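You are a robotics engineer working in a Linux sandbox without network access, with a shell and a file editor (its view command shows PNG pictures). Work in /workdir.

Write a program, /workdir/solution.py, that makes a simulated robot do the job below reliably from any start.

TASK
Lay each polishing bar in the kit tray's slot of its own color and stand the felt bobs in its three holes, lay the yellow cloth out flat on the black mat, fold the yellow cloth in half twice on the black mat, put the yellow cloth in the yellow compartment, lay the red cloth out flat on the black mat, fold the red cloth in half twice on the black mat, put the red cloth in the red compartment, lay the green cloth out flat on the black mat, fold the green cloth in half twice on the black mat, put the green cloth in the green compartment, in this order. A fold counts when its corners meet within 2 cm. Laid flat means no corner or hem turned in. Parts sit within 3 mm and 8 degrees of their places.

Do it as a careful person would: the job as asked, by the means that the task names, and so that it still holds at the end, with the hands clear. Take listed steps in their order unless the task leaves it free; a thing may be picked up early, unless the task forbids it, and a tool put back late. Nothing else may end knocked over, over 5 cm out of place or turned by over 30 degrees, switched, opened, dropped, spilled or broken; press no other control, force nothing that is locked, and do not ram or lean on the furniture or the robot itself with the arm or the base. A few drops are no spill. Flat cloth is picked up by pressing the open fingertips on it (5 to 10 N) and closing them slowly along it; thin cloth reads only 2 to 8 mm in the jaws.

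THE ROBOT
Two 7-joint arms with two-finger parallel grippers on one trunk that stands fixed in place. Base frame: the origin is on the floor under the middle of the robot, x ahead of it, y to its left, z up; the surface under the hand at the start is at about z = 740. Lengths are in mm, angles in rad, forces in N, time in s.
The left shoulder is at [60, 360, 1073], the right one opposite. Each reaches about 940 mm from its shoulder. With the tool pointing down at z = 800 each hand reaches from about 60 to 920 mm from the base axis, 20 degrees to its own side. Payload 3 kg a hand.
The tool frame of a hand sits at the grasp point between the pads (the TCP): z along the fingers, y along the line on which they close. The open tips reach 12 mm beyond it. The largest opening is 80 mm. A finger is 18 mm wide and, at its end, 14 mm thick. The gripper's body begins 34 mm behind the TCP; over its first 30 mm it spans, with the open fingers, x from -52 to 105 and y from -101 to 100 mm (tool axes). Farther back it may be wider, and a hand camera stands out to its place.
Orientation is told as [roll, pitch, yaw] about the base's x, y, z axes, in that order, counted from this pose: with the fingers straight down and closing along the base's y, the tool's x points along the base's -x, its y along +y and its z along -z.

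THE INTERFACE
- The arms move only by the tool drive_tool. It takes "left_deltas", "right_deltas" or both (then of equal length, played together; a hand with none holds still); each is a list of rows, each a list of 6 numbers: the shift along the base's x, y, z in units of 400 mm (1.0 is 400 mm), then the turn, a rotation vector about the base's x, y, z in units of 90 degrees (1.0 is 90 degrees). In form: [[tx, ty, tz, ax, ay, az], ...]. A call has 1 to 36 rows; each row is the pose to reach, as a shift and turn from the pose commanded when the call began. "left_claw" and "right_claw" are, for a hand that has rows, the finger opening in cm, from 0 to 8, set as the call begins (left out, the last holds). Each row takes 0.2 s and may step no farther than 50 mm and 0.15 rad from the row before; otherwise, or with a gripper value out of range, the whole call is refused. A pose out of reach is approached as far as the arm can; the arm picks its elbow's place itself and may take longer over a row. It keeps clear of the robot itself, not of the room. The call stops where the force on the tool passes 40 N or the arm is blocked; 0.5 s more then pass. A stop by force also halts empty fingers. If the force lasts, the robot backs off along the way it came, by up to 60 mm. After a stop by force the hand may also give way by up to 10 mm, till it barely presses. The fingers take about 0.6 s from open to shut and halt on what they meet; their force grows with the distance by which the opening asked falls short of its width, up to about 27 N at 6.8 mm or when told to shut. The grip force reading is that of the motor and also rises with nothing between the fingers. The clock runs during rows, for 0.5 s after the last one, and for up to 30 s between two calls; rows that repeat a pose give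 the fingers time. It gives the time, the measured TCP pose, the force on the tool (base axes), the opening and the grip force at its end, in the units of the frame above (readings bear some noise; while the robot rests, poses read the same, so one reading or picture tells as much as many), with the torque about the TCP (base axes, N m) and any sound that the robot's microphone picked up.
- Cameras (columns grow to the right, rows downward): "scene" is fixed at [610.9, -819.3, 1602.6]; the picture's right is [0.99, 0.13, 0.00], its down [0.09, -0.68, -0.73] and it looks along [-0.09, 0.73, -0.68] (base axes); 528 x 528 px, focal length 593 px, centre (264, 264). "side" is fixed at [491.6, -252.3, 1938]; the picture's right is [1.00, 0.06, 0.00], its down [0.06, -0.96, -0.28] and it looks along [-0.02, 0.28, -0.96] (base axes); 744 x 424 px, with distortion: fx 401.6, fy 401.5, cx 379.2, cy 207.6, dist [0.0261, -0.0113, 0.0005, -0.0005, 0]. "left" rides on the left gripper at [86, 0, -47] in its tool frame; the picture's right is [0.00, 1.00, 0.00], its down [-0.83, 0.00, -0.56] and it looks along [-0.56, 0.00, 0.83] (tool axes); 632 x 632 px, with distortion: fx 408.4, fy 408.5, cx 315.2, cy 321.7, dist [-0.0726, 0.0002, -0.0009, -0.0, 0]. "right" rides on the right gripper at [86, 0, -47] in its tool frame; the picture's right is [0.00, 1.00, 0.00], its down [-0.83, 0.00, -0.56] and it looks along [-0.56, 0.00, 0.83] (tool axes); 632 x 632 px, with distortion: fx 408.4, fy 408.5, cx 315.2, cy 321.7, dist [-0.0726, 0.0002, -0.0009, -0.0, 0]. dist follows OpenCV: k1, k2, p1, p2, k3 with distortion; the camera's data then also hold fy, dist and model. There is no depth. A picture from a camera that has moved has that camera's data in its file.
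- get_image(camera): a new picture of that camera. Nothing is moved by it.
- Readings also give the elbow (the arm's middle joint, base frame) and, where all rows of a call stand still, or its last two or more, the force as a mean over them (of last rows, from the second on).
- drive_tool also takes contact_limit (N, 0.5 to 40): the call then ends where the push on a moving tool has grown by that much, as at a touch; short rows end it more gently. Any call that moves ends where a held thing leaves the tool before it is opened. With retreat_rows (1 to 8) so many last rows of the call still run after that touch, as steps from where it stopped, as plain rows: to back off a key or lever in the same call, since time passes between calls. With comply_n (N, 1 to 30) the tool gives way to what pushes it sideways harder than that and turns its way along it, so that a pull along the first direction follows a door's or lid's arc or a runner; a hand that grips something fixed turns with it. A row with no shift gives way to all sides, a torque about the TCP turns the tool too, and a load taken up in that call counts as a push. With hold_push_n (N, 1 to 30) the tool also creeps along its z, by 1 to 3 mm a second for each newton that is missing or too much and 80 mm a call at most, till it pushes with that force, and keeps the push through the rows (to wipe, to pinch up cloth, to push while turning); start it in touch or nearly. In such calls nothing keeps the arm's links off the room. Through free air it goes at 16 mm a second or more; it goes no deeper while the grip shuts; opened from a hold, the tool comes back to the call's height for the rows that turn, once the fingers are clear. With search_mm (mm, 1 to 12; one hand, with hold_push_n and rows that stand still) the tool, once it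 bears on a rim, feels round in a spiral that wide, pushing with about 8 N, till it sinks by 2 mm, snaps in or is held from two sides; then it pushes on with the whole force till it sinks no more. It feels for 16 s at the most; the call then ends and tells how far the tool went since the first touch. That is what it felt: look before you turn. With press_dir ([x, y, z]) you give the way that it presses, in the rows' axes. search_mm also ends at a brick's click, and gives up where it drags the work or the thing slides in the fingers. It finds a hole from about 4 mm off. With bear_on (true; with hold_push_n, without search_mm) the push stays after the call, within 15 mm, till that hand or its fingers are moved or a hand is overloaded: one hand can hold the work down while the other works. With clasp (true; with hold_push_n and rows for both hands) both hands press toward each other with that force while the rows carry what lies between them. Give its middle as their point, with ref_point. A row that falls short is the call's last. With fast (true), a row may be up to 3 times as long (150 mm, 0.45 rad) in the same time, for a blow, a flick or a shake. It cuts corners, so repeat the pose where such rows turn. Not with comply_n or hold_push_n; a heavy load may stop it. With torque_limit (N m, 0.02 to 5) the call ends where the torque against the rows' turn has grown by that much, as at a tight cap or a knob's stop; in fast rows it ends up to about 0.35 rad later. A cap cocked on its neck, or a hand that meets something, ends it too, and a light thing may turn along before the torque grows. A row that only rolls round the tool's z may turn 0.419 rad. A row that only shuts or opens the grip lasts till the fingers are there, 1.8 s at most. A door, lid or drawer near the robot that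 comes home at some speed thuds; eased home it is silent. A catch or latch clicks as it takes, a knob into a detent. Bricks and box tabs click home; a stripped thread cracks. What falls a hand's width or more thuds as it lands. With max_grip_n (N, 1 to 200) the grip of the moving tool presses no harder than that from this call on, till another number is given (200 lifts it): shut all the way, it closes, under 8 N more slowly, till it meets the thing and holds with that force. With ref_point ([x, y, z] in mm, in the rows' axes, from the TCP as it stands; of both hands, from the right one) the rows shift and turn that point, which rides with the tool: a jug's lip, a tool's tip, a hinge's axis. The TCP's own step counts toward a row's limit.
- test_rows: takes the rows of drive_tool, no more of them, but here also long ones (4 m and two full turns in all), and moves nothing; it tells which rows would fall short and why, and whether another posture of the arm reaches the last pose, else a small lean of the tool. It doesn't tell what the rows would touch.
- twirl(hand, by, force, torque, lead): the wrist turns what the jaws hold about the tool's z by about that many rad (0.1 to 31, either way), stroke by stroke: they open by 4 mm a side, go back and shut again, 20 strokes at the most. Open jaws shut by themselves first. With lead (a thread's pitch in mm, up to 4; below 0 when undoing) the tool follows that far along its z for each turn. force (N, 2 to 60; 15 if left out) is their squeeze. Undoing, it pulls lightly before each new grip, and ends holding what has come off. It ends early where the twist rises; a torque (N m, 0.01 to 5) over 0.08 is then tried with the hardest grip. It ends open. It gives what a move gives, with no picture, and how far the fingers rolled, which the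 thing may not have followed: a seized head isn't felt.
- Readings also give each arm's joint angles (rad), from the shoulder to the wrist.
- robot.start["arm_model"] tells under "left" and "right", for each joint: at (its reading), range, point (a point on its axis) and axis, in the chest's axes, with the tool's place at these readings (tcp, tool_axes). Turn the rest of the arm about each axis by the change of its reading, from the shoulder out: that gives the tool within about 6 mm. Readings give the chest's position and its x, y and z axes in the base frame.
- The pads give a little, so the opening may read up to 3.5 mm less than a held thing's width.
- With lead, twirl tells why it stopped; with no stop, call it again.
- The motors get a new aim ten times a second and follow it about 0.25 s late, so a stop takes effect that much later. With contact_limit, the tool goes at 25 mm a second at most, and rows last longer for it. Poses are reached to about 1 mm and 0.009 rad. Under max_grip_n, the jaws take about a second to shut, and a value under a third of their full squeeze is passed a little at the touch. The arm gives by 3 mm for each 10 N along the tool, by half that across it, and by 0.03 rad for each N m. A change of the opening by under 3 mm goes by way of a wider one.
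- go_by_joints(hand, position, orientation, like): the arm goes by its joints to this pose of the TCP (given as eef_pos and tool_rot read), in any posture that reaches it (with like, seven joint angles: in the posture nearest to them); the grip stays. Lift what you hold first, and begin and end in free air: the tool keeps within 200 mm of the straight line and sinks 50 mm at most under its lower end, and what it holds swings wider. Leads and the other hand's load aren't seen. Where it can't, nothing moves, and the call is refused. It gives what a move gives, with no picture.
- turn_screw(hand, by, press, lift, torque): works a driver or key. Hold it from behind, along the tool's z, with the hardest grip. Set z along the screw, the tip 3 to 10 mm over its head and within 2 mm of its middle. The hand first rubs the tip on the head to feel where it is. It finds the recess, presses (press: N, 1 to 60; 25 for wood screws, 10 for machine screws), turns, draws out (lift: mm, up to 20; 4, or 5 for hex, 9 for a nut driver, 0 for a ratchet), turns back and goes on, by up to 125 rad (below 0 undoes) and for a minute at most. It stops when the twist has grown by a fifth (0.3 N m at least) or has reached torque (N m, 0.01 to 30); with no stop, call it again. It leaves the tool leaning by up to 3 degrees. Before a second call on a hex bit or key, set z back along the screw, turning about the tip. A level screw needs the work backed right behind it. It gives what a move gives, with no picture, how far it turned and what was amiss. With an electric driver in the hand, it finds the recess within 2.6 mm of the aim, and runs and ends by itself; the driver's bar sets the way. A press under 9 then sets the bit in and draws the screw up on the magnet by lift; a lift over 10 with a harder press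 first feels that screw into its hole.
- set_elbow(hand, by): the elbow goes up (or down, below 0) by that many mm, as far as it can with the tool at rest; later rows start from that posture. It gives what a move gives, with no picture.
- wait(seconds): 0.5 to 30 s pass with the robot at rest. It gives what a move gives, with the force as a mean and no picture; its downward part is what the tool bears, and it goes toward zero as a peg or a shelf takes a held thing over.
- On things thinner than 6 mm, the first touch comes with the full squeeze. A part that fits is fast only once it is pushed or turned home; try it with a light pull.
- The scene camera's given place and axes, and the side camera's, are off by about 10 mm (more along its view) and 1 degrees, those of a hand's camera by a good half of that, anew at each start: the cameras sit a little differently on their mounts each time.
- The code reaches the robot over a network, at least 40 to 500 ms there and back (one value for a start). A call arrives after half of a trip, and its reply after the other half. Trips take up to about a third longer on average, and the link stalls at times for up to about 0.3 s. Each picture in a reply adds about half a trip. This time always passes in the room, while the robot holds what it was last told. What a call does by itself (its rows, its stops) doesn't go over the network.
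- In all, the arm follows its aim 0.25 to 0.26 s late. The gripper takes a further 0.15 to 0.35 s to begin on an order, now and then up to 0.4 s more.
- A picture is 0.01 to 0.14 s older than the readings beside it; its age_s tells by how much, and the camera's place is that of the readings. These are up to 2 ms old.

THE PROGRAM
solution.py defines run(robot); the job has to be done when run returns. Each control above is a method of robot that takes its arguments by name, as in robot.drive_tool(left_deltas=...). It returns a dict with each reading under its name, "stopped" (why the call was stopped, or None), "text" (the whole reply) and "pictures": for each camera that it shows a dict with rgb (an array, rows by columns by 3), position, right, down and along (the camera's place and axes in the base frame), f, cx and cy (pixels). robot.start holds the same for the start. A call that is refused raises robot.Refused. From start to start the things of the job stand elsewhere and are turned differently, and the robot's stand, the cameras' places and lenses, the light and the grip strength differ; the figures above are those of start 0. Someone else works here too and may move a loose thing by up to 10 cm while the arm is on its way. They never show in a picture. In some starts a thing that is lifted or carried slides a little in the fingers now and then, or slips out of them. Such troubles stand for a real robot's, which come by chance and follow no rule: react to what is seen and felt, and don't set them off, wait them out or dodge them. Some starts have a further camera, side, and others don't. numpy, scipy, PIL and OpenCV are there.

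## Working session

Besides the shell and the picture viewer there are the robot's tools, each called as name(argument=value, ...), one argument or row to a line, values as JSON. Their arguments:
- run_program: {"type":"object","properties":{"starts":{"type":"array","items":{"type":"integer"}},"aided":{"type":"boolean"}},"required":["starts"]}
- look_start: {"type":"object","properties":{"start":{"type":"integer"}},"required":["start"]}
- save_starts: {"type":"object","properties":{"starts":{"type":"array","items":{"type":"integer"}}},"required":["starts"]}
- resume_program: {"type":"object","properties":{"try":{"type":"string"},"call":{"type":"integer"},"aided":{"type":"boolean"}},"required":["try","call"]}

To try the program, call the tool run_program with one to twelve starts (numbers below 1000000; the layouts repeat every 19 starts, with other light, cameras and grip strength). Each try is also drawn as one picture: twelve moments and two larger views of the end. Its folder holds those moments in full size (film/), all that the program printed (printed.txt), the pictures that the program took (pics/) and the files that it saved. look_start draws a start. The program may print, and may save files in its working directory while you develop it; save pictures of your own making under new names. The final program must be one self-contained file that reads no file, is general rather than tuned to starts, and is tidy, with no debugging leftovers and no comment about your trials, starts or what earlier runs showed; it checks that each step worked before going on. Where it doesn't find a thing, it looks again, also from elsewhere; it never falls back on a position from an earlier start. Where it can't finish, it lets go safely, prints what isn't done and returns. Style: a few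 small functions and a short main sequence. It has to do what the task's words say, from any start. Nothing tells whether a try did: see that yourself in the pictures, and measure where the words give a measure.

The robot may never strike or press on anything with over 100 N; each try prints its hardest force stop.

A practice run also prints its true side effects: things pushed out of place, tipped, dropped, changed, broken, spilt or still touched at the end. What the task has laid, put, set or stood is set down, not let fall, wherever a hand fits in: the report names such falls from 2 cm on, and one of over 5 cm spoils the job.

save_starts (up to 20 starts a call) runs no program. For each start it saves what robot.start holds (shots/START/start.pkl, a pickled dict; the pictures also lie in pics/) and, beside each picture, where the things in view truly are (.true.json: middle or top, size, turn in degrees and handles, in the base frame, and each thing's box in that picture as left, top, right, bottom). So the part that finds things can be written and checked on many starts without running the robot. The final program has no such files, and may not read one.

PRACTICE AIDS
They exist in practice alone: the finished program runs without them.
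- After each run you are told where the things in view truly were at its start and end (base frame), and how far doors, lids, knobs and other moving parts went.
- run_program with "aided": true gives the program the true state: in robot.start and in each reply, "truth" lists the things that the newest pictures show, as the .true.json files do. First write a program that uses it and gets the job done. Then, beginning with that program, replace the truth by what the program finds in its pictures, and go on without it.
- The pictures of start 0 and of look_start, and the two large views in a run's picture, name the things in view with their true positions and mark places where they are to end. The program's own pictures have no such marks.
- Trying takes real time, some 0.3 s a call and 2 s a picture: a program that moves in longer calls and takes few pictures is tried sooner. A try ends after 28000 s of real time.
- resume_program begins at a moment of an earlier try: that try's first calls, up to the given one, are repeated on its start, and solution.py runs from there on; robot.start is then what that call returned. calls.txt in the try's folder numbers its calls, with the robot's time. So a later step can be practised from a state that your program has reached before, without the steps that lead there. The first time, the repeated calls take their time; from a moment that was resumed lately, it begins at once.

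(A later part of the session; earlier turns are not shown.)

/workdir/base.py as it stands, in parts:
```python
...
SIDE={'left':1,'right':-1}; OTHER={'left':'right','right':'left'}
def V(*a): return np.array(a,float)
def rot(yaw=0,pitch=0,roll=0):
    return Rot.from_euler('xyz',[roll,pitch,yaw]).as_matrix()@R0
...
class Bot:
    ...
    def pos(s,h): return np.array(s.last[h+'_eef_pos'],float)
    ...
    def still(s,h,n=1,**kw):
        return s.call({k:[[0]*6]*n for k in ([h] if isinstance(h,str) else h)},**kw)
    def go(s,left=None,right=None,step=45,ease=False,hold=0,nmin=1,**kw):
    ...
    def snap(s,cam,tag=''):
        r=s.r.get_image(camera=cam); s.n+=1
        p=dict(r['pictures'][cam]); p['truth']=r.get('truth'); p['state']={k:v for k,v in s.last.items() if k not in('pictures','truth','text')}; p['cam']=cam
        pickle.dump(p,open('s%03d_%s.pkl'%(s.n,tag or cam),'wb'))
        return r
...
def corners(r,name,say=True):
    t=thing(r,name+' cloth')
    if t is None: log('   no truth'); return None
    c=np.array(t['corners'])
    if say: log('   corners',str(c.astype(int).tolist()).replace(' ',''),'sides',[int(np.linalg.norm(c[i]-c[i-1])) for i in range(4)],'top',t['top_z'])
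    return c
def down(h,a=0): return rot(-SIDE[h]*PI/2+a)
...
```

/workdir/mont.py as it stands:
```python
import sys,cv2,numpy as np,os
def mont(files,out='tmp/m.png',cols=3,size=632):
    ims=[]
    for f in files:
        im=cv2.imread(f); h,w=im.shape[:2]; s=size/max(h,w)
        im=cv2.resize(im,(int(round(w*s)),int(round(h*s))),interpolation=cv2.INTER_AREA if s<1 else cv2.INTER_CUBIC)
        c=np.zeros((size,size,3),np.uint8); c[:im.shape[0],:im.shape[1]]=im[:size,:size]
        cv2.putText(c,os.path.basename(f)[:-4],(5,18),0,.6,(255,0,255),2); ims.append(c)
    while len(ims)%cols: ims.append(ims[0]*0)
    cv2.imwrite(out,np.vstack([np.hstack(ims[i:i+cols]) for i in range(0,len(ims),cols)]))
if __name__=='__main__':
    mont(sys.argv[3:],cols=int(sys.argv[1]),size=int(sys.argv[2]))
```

View /workdir/tmp/m.png

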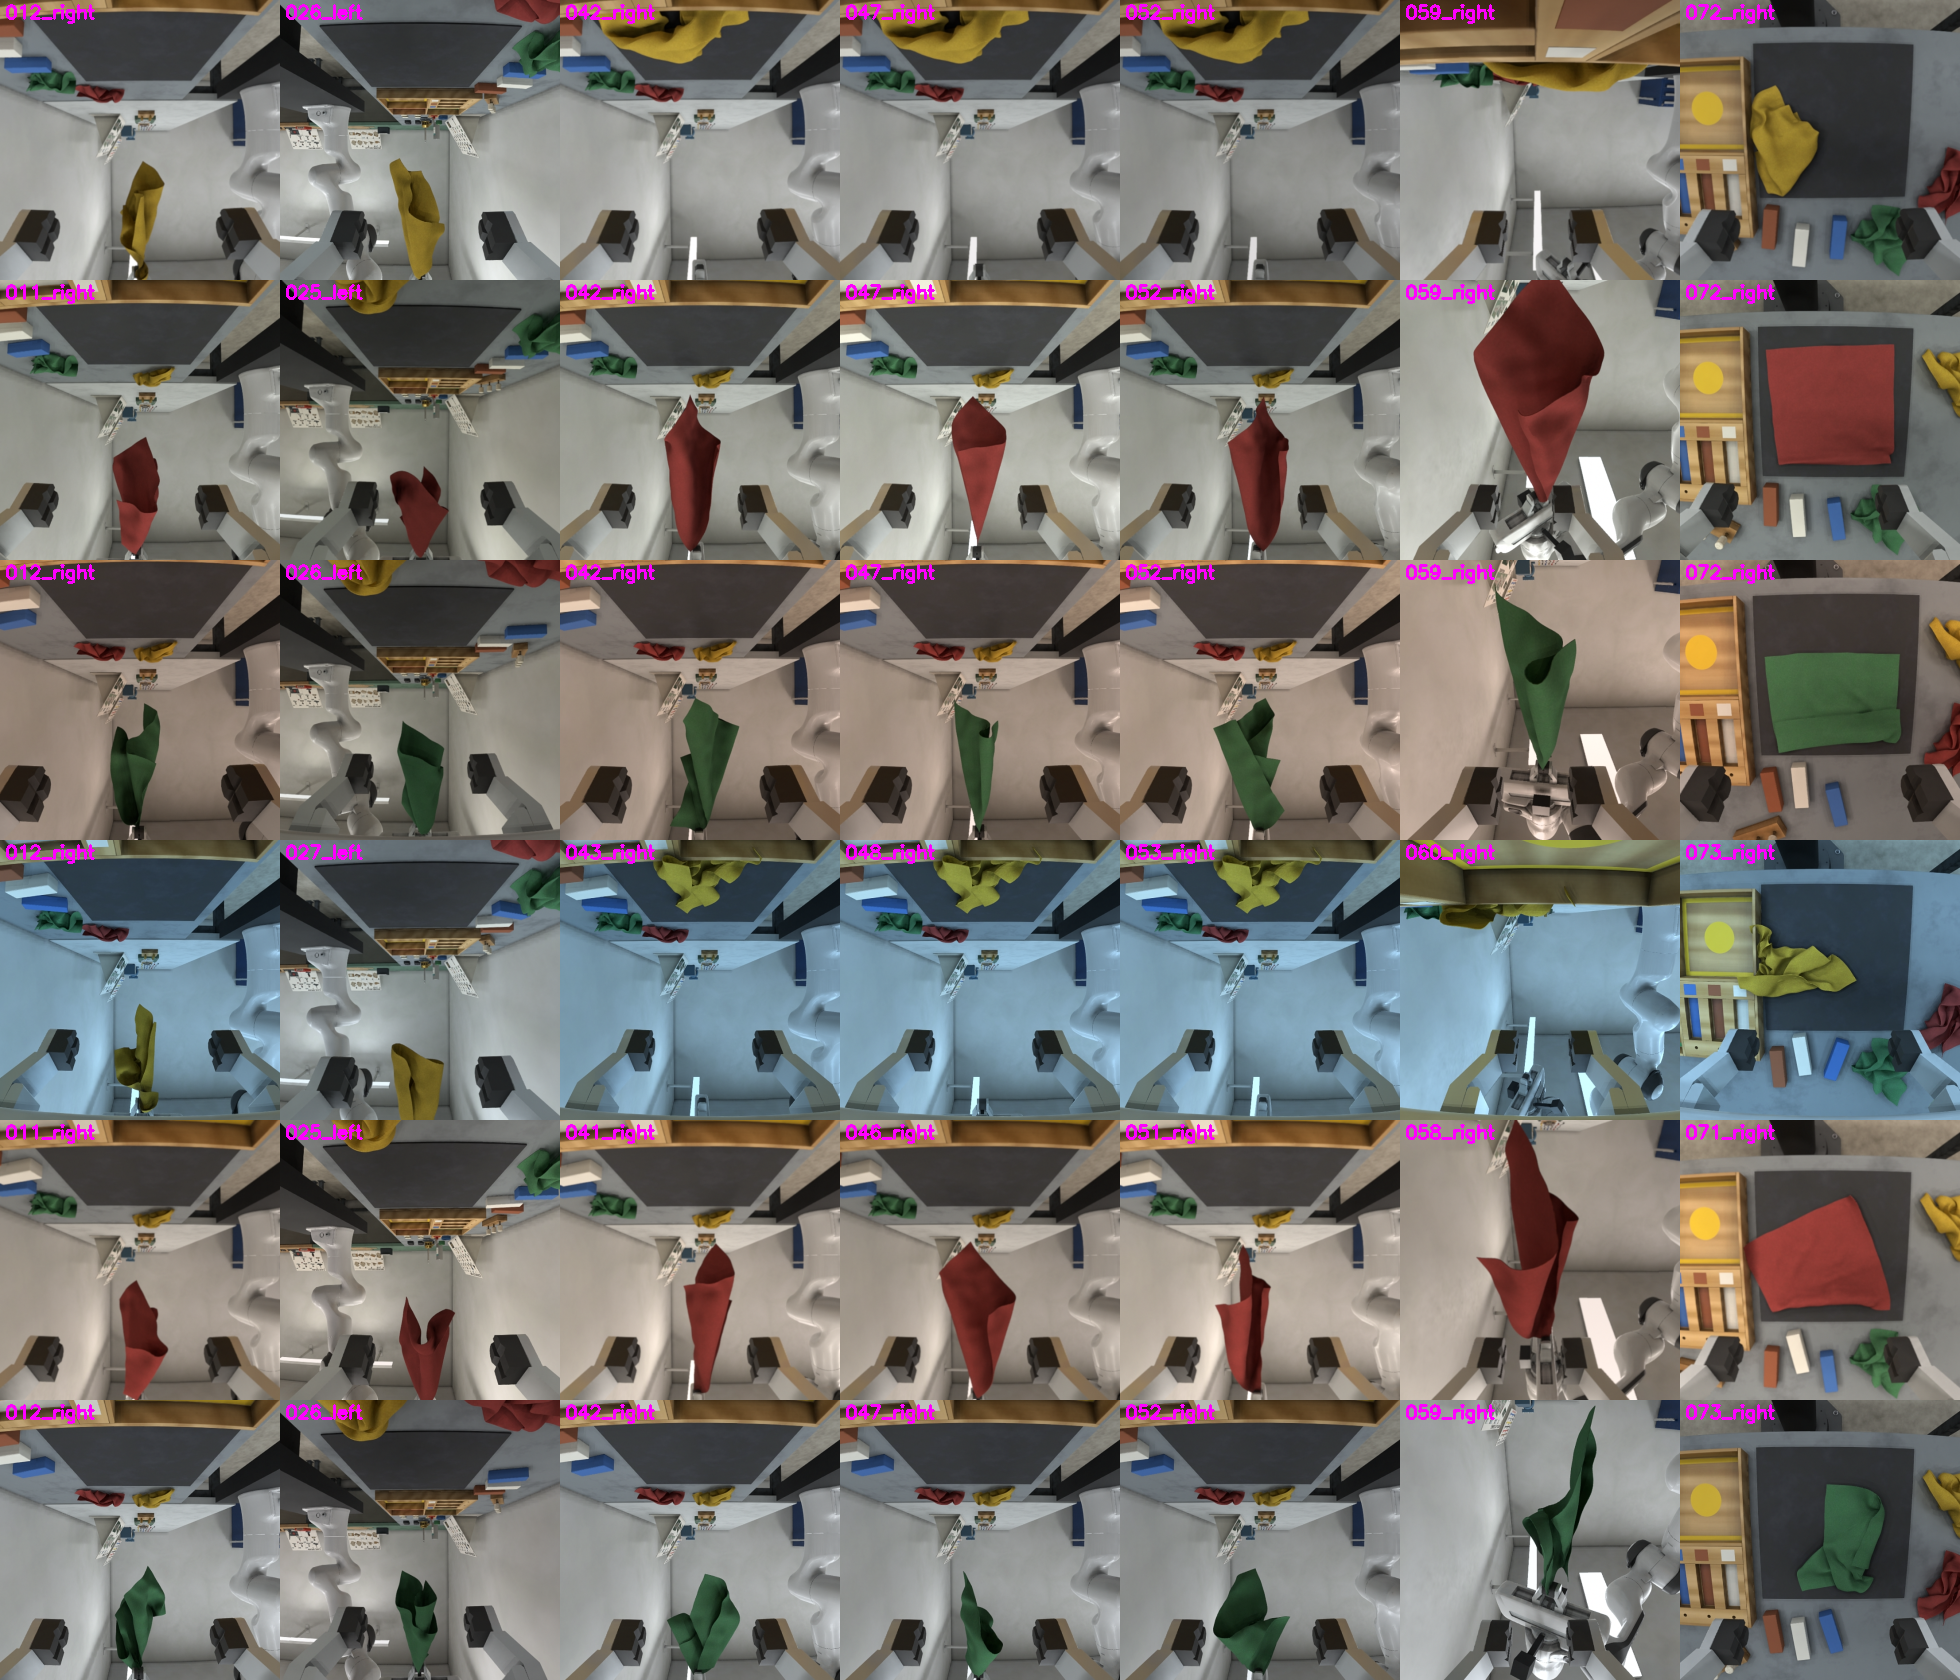

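```bash
cd /workdir; sed -n '3,200p' runs/007_start1/log.txt | cut -c1-170; for s in 2 4; do tail -1 runs/007_start$s/log.txt; done; python3 mont.py 4 480 $(ls runs/007_start1/pics/*.png | grep -v 000_ | sed -n '7,18p')
```

```text
go 4 t=7.2 real 7.8 l [585.9,433.4,755.3] F[-1,0,4] w39.9 g0.4 
go 1 t=9.3 real 11.3 l [586.2,433.5,754.9] F[0,0,7] w8.5 g20.1 
go 2 t=10.5 real 6.9 l [583.9,432.6,793.2] F[0,0,0] w7.3 g14.6 
go 23 t=15.8 real 22.5 l [482.1,150.3,1198.9] F[0,0,1] w1.9 g30.8 r [481.4,-151.1,961.3] F[0,0,0] w80.4 g0.1 
   corners [[443,68,1066],[472,69,1070],[533,189,1007],[435,209,1121]] sides [151, 29, 148, 151] top 1198.0
go 9 t=20.3 real 8.3 l [481.9,150.1,1122.0] F[0,-1,-1] w1.9 g31.3 r [531.7,59.3,944.7] F[0,0,0] w60.1 g0.1 
   corners [[444,67,989],[472,69,993],[533,189,931],[435,209,1044]] sides [152, 28, 148, 150] top 1121.0
go 4 t=22.1 real 5.3 r [534.2,188.9,942.9] F[-1,-1,-1] w60.1 g0.1 
go 2 t=23.8 real 8.3 r [533.3,188.9,943.1] F[0,0,1] w2.3 g30.9 
   corners [[436,114,981],[494,71,992],[537,229,929],[445,202,1045]] sides [109, 73, 175, 150] top 1121.0
go 16 t=28.0 real 24.0 l [479.6,281.8,1150.4] F[0,0,-1] w1.9 g31.1 r [480.1,130.6,1149.6] F[1,-1,0] w2.3 g31.2 
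go 2 t=29.7 real 8.8 l [479.8,282.0,1150.4] F[-1,-1,0] w59.8 g0.1 
go 10 t=32.4 real 11.2 l [480.3,451.1,959.5] F[0,0,1] w59.8 g0.1 r [480.7,150.4,1199.1] F[0,1,0] w2.3 g31.2 
   corners [[419,139,1073],[490,137,1174],[532,207,1084],[424,228,1010]] sides [109, 123, 121, 132] top 1207.0
   corners [[419,139,1073],[490,137,1174],[532,207,1084],[424,228,1010]] sides [109, 123, 121, 132] top 1207.0
go 9 t=38.2 real 13.1 l [423.7,358.6,945.5] F[0,1,0] w59.8 g0.1 r [480.3,149.4,1119.7] F[1,0,0] w2.3 g30.9 
   corners [[418,139,995],[489,135,1081],[532,205,1005],[425,228,931]] sides [109, 111, 111, 132] top 1128.0
go 4 t=40.0 real 6.9 l [426.2,228.1,942.9] F[0,0,0] w59.8 g0.0 
go 2 t=41.9 real 8.6 l [426.2,228.2,942.8] F[-1,0,0] w0.8 g31.3 
   corners [[419,137,994],[490,136,1095],[528,207,1004],[426,226,928]] sides [111, 123, 121, 128] top 1128.0
go 16 t=46.2 real 18.0 l [478.9,169.8,1149.5] F[-1,0,0] w0.8 g31.0 r [479.9,10.3,1150.6] F[0,0,0] w2.3 g30.9 
go 2 t=48.1 real 7.3 r [479.9,10.4,1150.5] F[0,0,0] w59.5 g0.1 
go 10 t=50.8 real 9.0 l [480.2,149.7,1200.1] F[0,0,0] w0.8 g31.6 r [480.1,-150.6,958.9] F[0,0,0] w59.5 g0.1 
   corners [[438,105,925],[537,136,967],[530,205,936],[443,237,969]] sides [139, 111, 75, 98] top 1197.0
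   corners [[424,210,968],[464,83,941],[538,142,967],[528,207,927]] sides [111, 135, 98, 76] top 1197.0
   corners [[429,211,967],[453,84,942],[535,131,967],[532,199,927]] sides [111, 131, 97, 78] top 1197.0
go 16 t=58.4 real 11.8 l [479.6,149.2,1201.0] F[-1,-1,0] w0.8 g30.6 
   corners [[437,110,966],[531,88,929],[541,193,965],[427,197,949]] sides [89, 103, 111, 115] top 1198.0
go 10 t=61.4 real 6.2 l [481.0,150.2,1199.3] F[0,0,0] w0.8 g31.4 
   corners [[413,135,947],[489,92,966],[561,150,927],[489,227,964]] sides [120, 89, 100, 111] top 1197.0
go 10 t=64.5 real 8.0 l [479.4,149.7,1200.1] F[0,0,0] w0.8 g30.9 
   corners [[428,98,949],[516,106,965],[540,200,928],[435,212,964]] sides [115, 89, 103, 111] top 1197.0
go 10 t=67.6 real 7.2 l [479.6,150.1,1200.1] F[0,0,0] w0.8 g30.7 
   corners [[406,154,964],[492,80,949],[538,154,966],[479,230,928]] sides [111, 114, 88, 103] top 1197.0
go 10 t=70.6 real 7.8 l [479.9,150.3,1200.2] F[0,-1,0] w0.8 g31.1 
   corners [[421,104,964],[535,107,949],[520,193,966],[425,211,928]] sides [112, 115, 88, 103] top 1197.0
   corners [[419,103,964],[534,102,949],[520,189,965],[429,208,927]] sides [111, 115, 89, 100] top 1197.0
go 11 t=75.0 real 7.2 l [480.0,150.6,1200.3] F[0,0,1] w0.8 g30.8 
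   corners [[402,146,927],[478,73,964],[548,159,941],[468,207,966]] sides [97, 111, 113, 96] top 1197.0
go 5 t=78.2 real 4.5 r [478.8,-7.9,970.9] F[1,0,0] w29.8 g0.1 
go 3 t=79.9 real 3.5 r [478.3,83.0,972.6] F[0,0,0] w29.8 g0.0 
go 2 t=81.4 real 3.8 r [478.3,82.9,972.6] F[0,0,0] w1.6 g31.2 
   corners [[402,146,918],[478,89,962],[550,165,949],[474,208,966]] sides [106, 104, 105, 88] top 1197.0
span 237.30937613166478
go 22 t=86.9 real 15.5 l [345.3,240.8,1040.5] F[0,-8,0] w0.8 g31.3 r [343.8,16.8,1041.9] F[0,9,0] w1.6 g30.6 
   corners [[323,240,939],[344,-2,854],[347,-2,808],[346,252,1039]] sides [103, 257, 46, 343] top 1039.0
go 20 t=91.9 real 16.7 l [590.3,242.3,762.9] F[0,-8,0] w0.7 g31.0 r [587.8,18.7,764.2] F[-1,6,5] w1.6 g30.8 
go 2 t=94.8 real 8.1 l [590.3,239.9,764.1] F[0,1,1] w29.7 g0.1 r [586.7,21.1,765.2] F[0,-1,0] w29.8 g0.1 
go 13 t=98.1 real 5.9 l [479.5,426.5,998.6] F[0,0,0] w29.7 g0.0 r [523.5,93.6,1017.0] F[0,0,0] w29.8 g0.0 
go 1 t=99.8 real 1.7 r [523.2,93.9,1016.8] F[0,0,0] w80.1 g0.0 
   corners [[362,242,744],[374,-4,744],[600,21,745],[594,243,757]] sides [232, 246, 227, 222] top 758.0
   corners [[436,245,744],[439,-2,744],[618,19,757],[606,244,745]] sides [170, 247, 180, 225] top 759.0
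   corners [[380,159,759],[467,-34,756],[604,10,753],[604,249,744]] sides [241, 211, 143, 239] top 770.0
```

View /workdir/tmp/m.png

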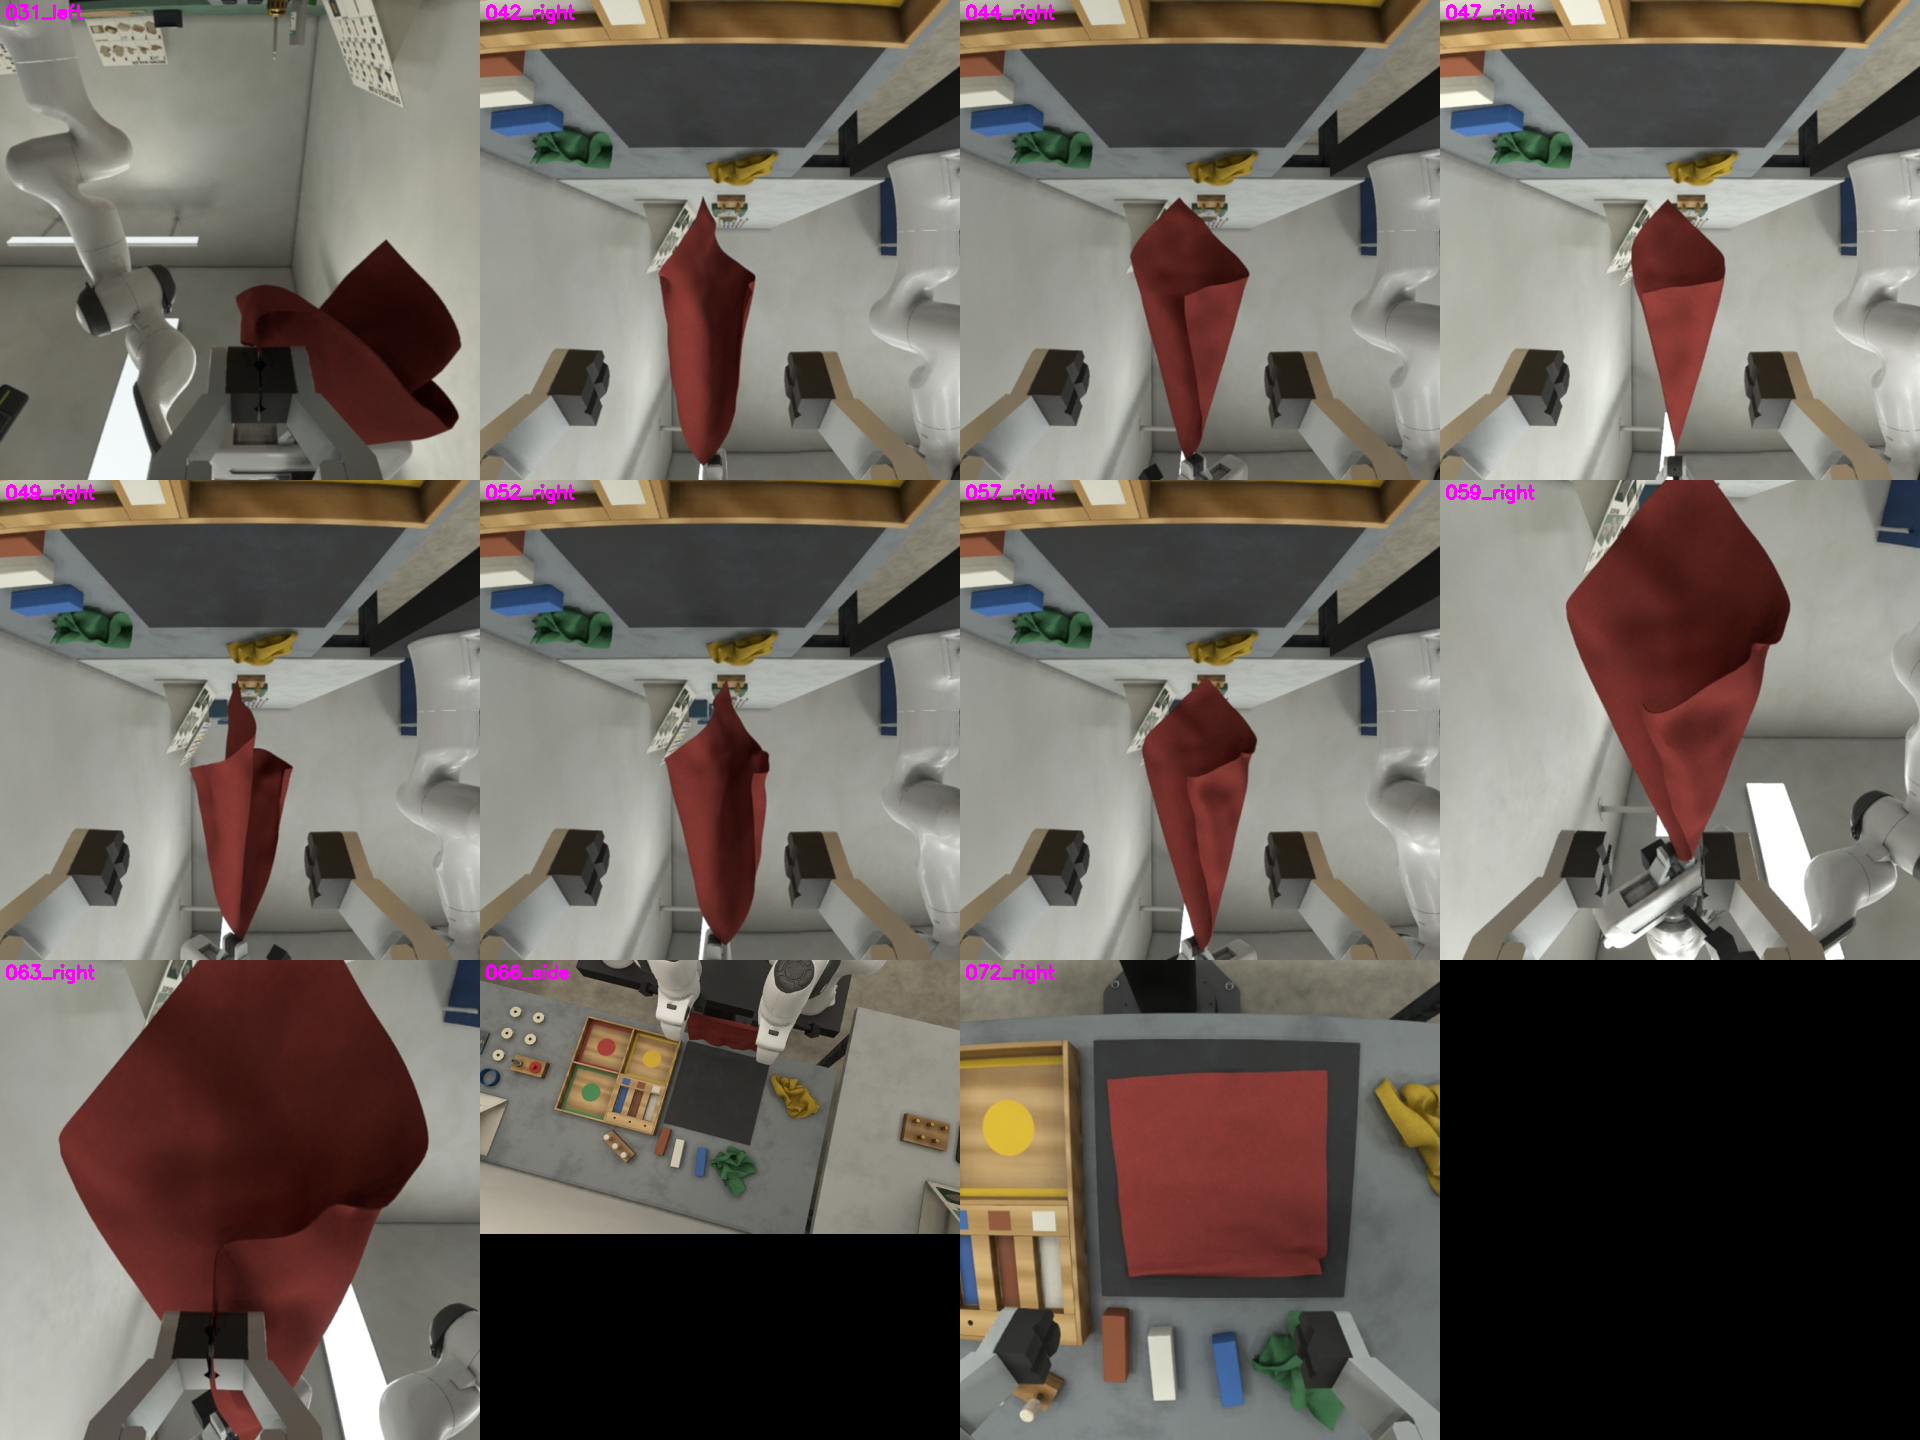

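```bash
cd /workdir && tail -2 runs/007_start1/calls.txt; cat base.py > solution.py; cat >> solution.py <<'EOF'
def run(robot):
    b=Bot(robot); name='red'; H=['left','right']
    b.snap('right')
    C={'left':V(362,242,0),'right':V(374,-4,0)}
    w=4
    P={h:C[h]+V(8+w*5,-SIDE[h]*14,0) for h in H}
    b.go(left=[(V(420,330,900),down('left')),(P['left']+V(0,0,800),None),(P['left']+V(0,0,762),None)],right=[(V(420,-30,900),down('right')),(P['right']+V(0,0,800),None),(P['right']+V(0,0,762),None)],left_claw=w,right_claw=w)
    b.still(H,4,hold_push_n=6)
    b.snap('left')
    b.still(H,1,hold_push_n=6,left_claw=0,right_claw=0)
    b.snap('left'); corners(b.snap('right'),name)
    b.go(**{h:[(b.pos(h)+V(10,0,40),None)] for h in H},step=20)
    b.snap('left'); corners(b.snap('right'),name)
    way=lambda h:[(V(x,P[h][1],z),None) for x,z in ((450,850),(500,850),(550,815),(580,768))]
    b.go(left=way('left'),right=way('right'),step=20)
    b.snap('left'); corners(b.snap('right'),name)
    b.still(H,1,left_claw=4,right_claw=4)
    b.snap('left'); corners(b.snap('right'),name)
    b.go(**{h:[(b.pos(h)+V(45,0,0),None),(b.pos(h)+V(50,0,50),None)] for h in H},step=20)
    b.snap('left'); corners(b.snap('right'),name)
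    b.go(left=[(V(480,420,1000),None)],right=[(V(520,100,1020),rot(0,.45))],right_claw=8)
    corners(b.snap('right','fold'),name)
EOF
```

```text
56 99.8 s drive_tool
57 100.0 s get_image
```

resume_program(
  try="007_start1",
  call=57,
  aided=true,
)

```text
start 1: the program ran to its end; ended at 119 s after 21 calls; force stops 0; side effects: none; picture: runs/008_start1/film.png
truly, at the start (base frame, mm): felt bob middle [761.0, -102.0, 772.0], turned -120.0 degrees; felt bob middle [741.0, -137.0, 772.0], turned -120.0 degrees; felt bob middle [721.0, -172.0, 772.0], turned -120.0 degrees; white polishing bar middle [714.0, 56.0, 752.0], turned -87.0 degrees; brown polishing bar middle [690.0, -2.0, 752.0], turned -92.0 degrees; blue polishing bar middle [722.0, 137.0, 752.0], turned -81.0 degrees; yellow cloth middle [430.0, 384.0, 755.0]; black mat top [480.0, 130.0, 743.0], turned -90.0 degrees; yellow compartment top [427.0, -122.0, 746.0], turned -90.0 degrees; red cloth middle [602.0, 380.0, 753.0]; red compartment top [427.0, -288.0, 746.0], turned -90.0 degrees; green cloth middle [716.0, 236.0, 755.0]; green compartment top [593.0, -288.0, 746.0], turned -90.0 degrees; narrow drilled block middle [741.0, -137.0, 751.0], turned -120.0 degrees; polishing kit tray middle [510.0, -205.0, 757.0], turned -90.0 degrees; red poppet middle [560.0, -489.0, 765.0], turned -90.0 degrees
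truly, at the end (base frame, mm): felt bob middle [761.0, -102.0, 772.0], turned -120.0 degrees; felt bob middle [741.0, -137.0, 772.0], turned -120.0 degrees; felt bob middle [721.0, -172.0, 772.0], turned -120.0 degrees; white polishing bar middle [714.0, 56.0, 752.0], turned -87.0 degrees; brown polishing bar middle [704.0, -2.0, 752.0], turned -92.0 degrees; blue polishing bar middle [722.0, 137.0, 752.0], turned -81.0 degrees; yellow cloth middle [430.0, 384.0, 755.0]; black mat top [480.0, 130.0, 743.0], turned -90.0 degrees; yellow compartment top [427.0, -122.0, 746.0], turned -90.0 degrees; red cloth middle [502.0, 288.0, 761.0]; red compartment top [427.0, -288.0, 746.0], turned -90.0 degrees; green cloth middle [716.0, 236.0, 755.0]; green compartment top [593.0, -288.0, 746.0], turned -90.0 degrees; polishing kit tray middle [510.0, -205.0, 757.0], turned -90.0 degrees; narrow drilled block middle [741.0, -137.0, 751.0], turned -120.0 degrees; brass taper plug middle [416.0, 784.0, 769.0], turned -56.0 degrees
```

```bash
cd /workdir; D=$(ls -d runs/* | tail -1); echo $D; cat $D/log.txt | cut -c1-200; python3 mont.py 5 400 $(ls $D/pics/*.png | tail -13)
```

```text
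runs/008_start1
go 16 t=101.3 real 4.5 l [389.8,227.2,760.8] F[0,0,1] w39.7 g0.1 r [400.7,9.1,760.7] F[0,0,0] w40.1 g0.1 
go 4 t=102.8 real 4.0 l [390.1,227.8,756.3] F[-2,1,8] w39.6 g0.0 r [401.3,9.4,755.5] F[0,-2,6] w39.8 g0.0 
go 1 t=104.6 real 5.4 l [391.2,227.8,756.8] F[1,0,4] w1.4 g30.8 r [399.6,10.4,755.4] F[-3,0,9] w0.0 g24.0 
   corners [[389,273,743],[400,226,743],[543,224,748],[489,355,741]] sides [129, 48, 143, 141] top 822.0
go 3 t=106.5 real 4.5 l [399.4,228.1,794.9] F[1,1,0] w1.6 g30.7 r [409.9,11.0,792.7] F[0,0,0] w0.0 g24.5 
   corners [[390,267,772],[417,220,746],[543,224,749],[485,369,741]] sides [142, 60, 126, 156] top 810.0
go 13 t=110.4 real 10.0 l [580.0,227.6,766.9] F[-1,0,0] w1.6 g31.6 r [580.4,6.7,768.3] F[1,0,0] w0.0 g24.1 
   corners [[429,310,750],[544,218,763],[580,232,754],[480,385,766]] sides [92, 147, 39, 183] top 806.0
go 1 t=112.3 real 3.1 l [579.9,227.6,767.0] F[0,0,0] w40.4 g0.2 r [580.3,6.8,768.3] F[0,0,0] w40.3 g0.0 
   corners [[426,309,750],[540,219,767],[571,246,759],[480,385,766]] sides [94, 146, 41, 166] top 807.0
go 5 t=114.5 real 3.4 l [630.8,229.3,815.9] F[0,0,-1] w40.4 g0.0 r [629.9,7.8,818.6] F[0,0,0] w40.3 g0.1 
   corners [[426,309,750],[542,219,769],[571,246,759],[480,385,766]] sides [94, 148, 40, 166] top 807.0
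go 12 t=118.2 real 2.5 l [479.8,417.9,1000.8] F[0,-1,0] w40.4 g0.2 r [521.8,101.1,1017.9] F[1,0,-1] w79.9 g0.0 
   corners [[426,309,750],[542,219,769],[571,246,759],[480,385,766]] sides [94, 148, 40, 166] top 807.0
```

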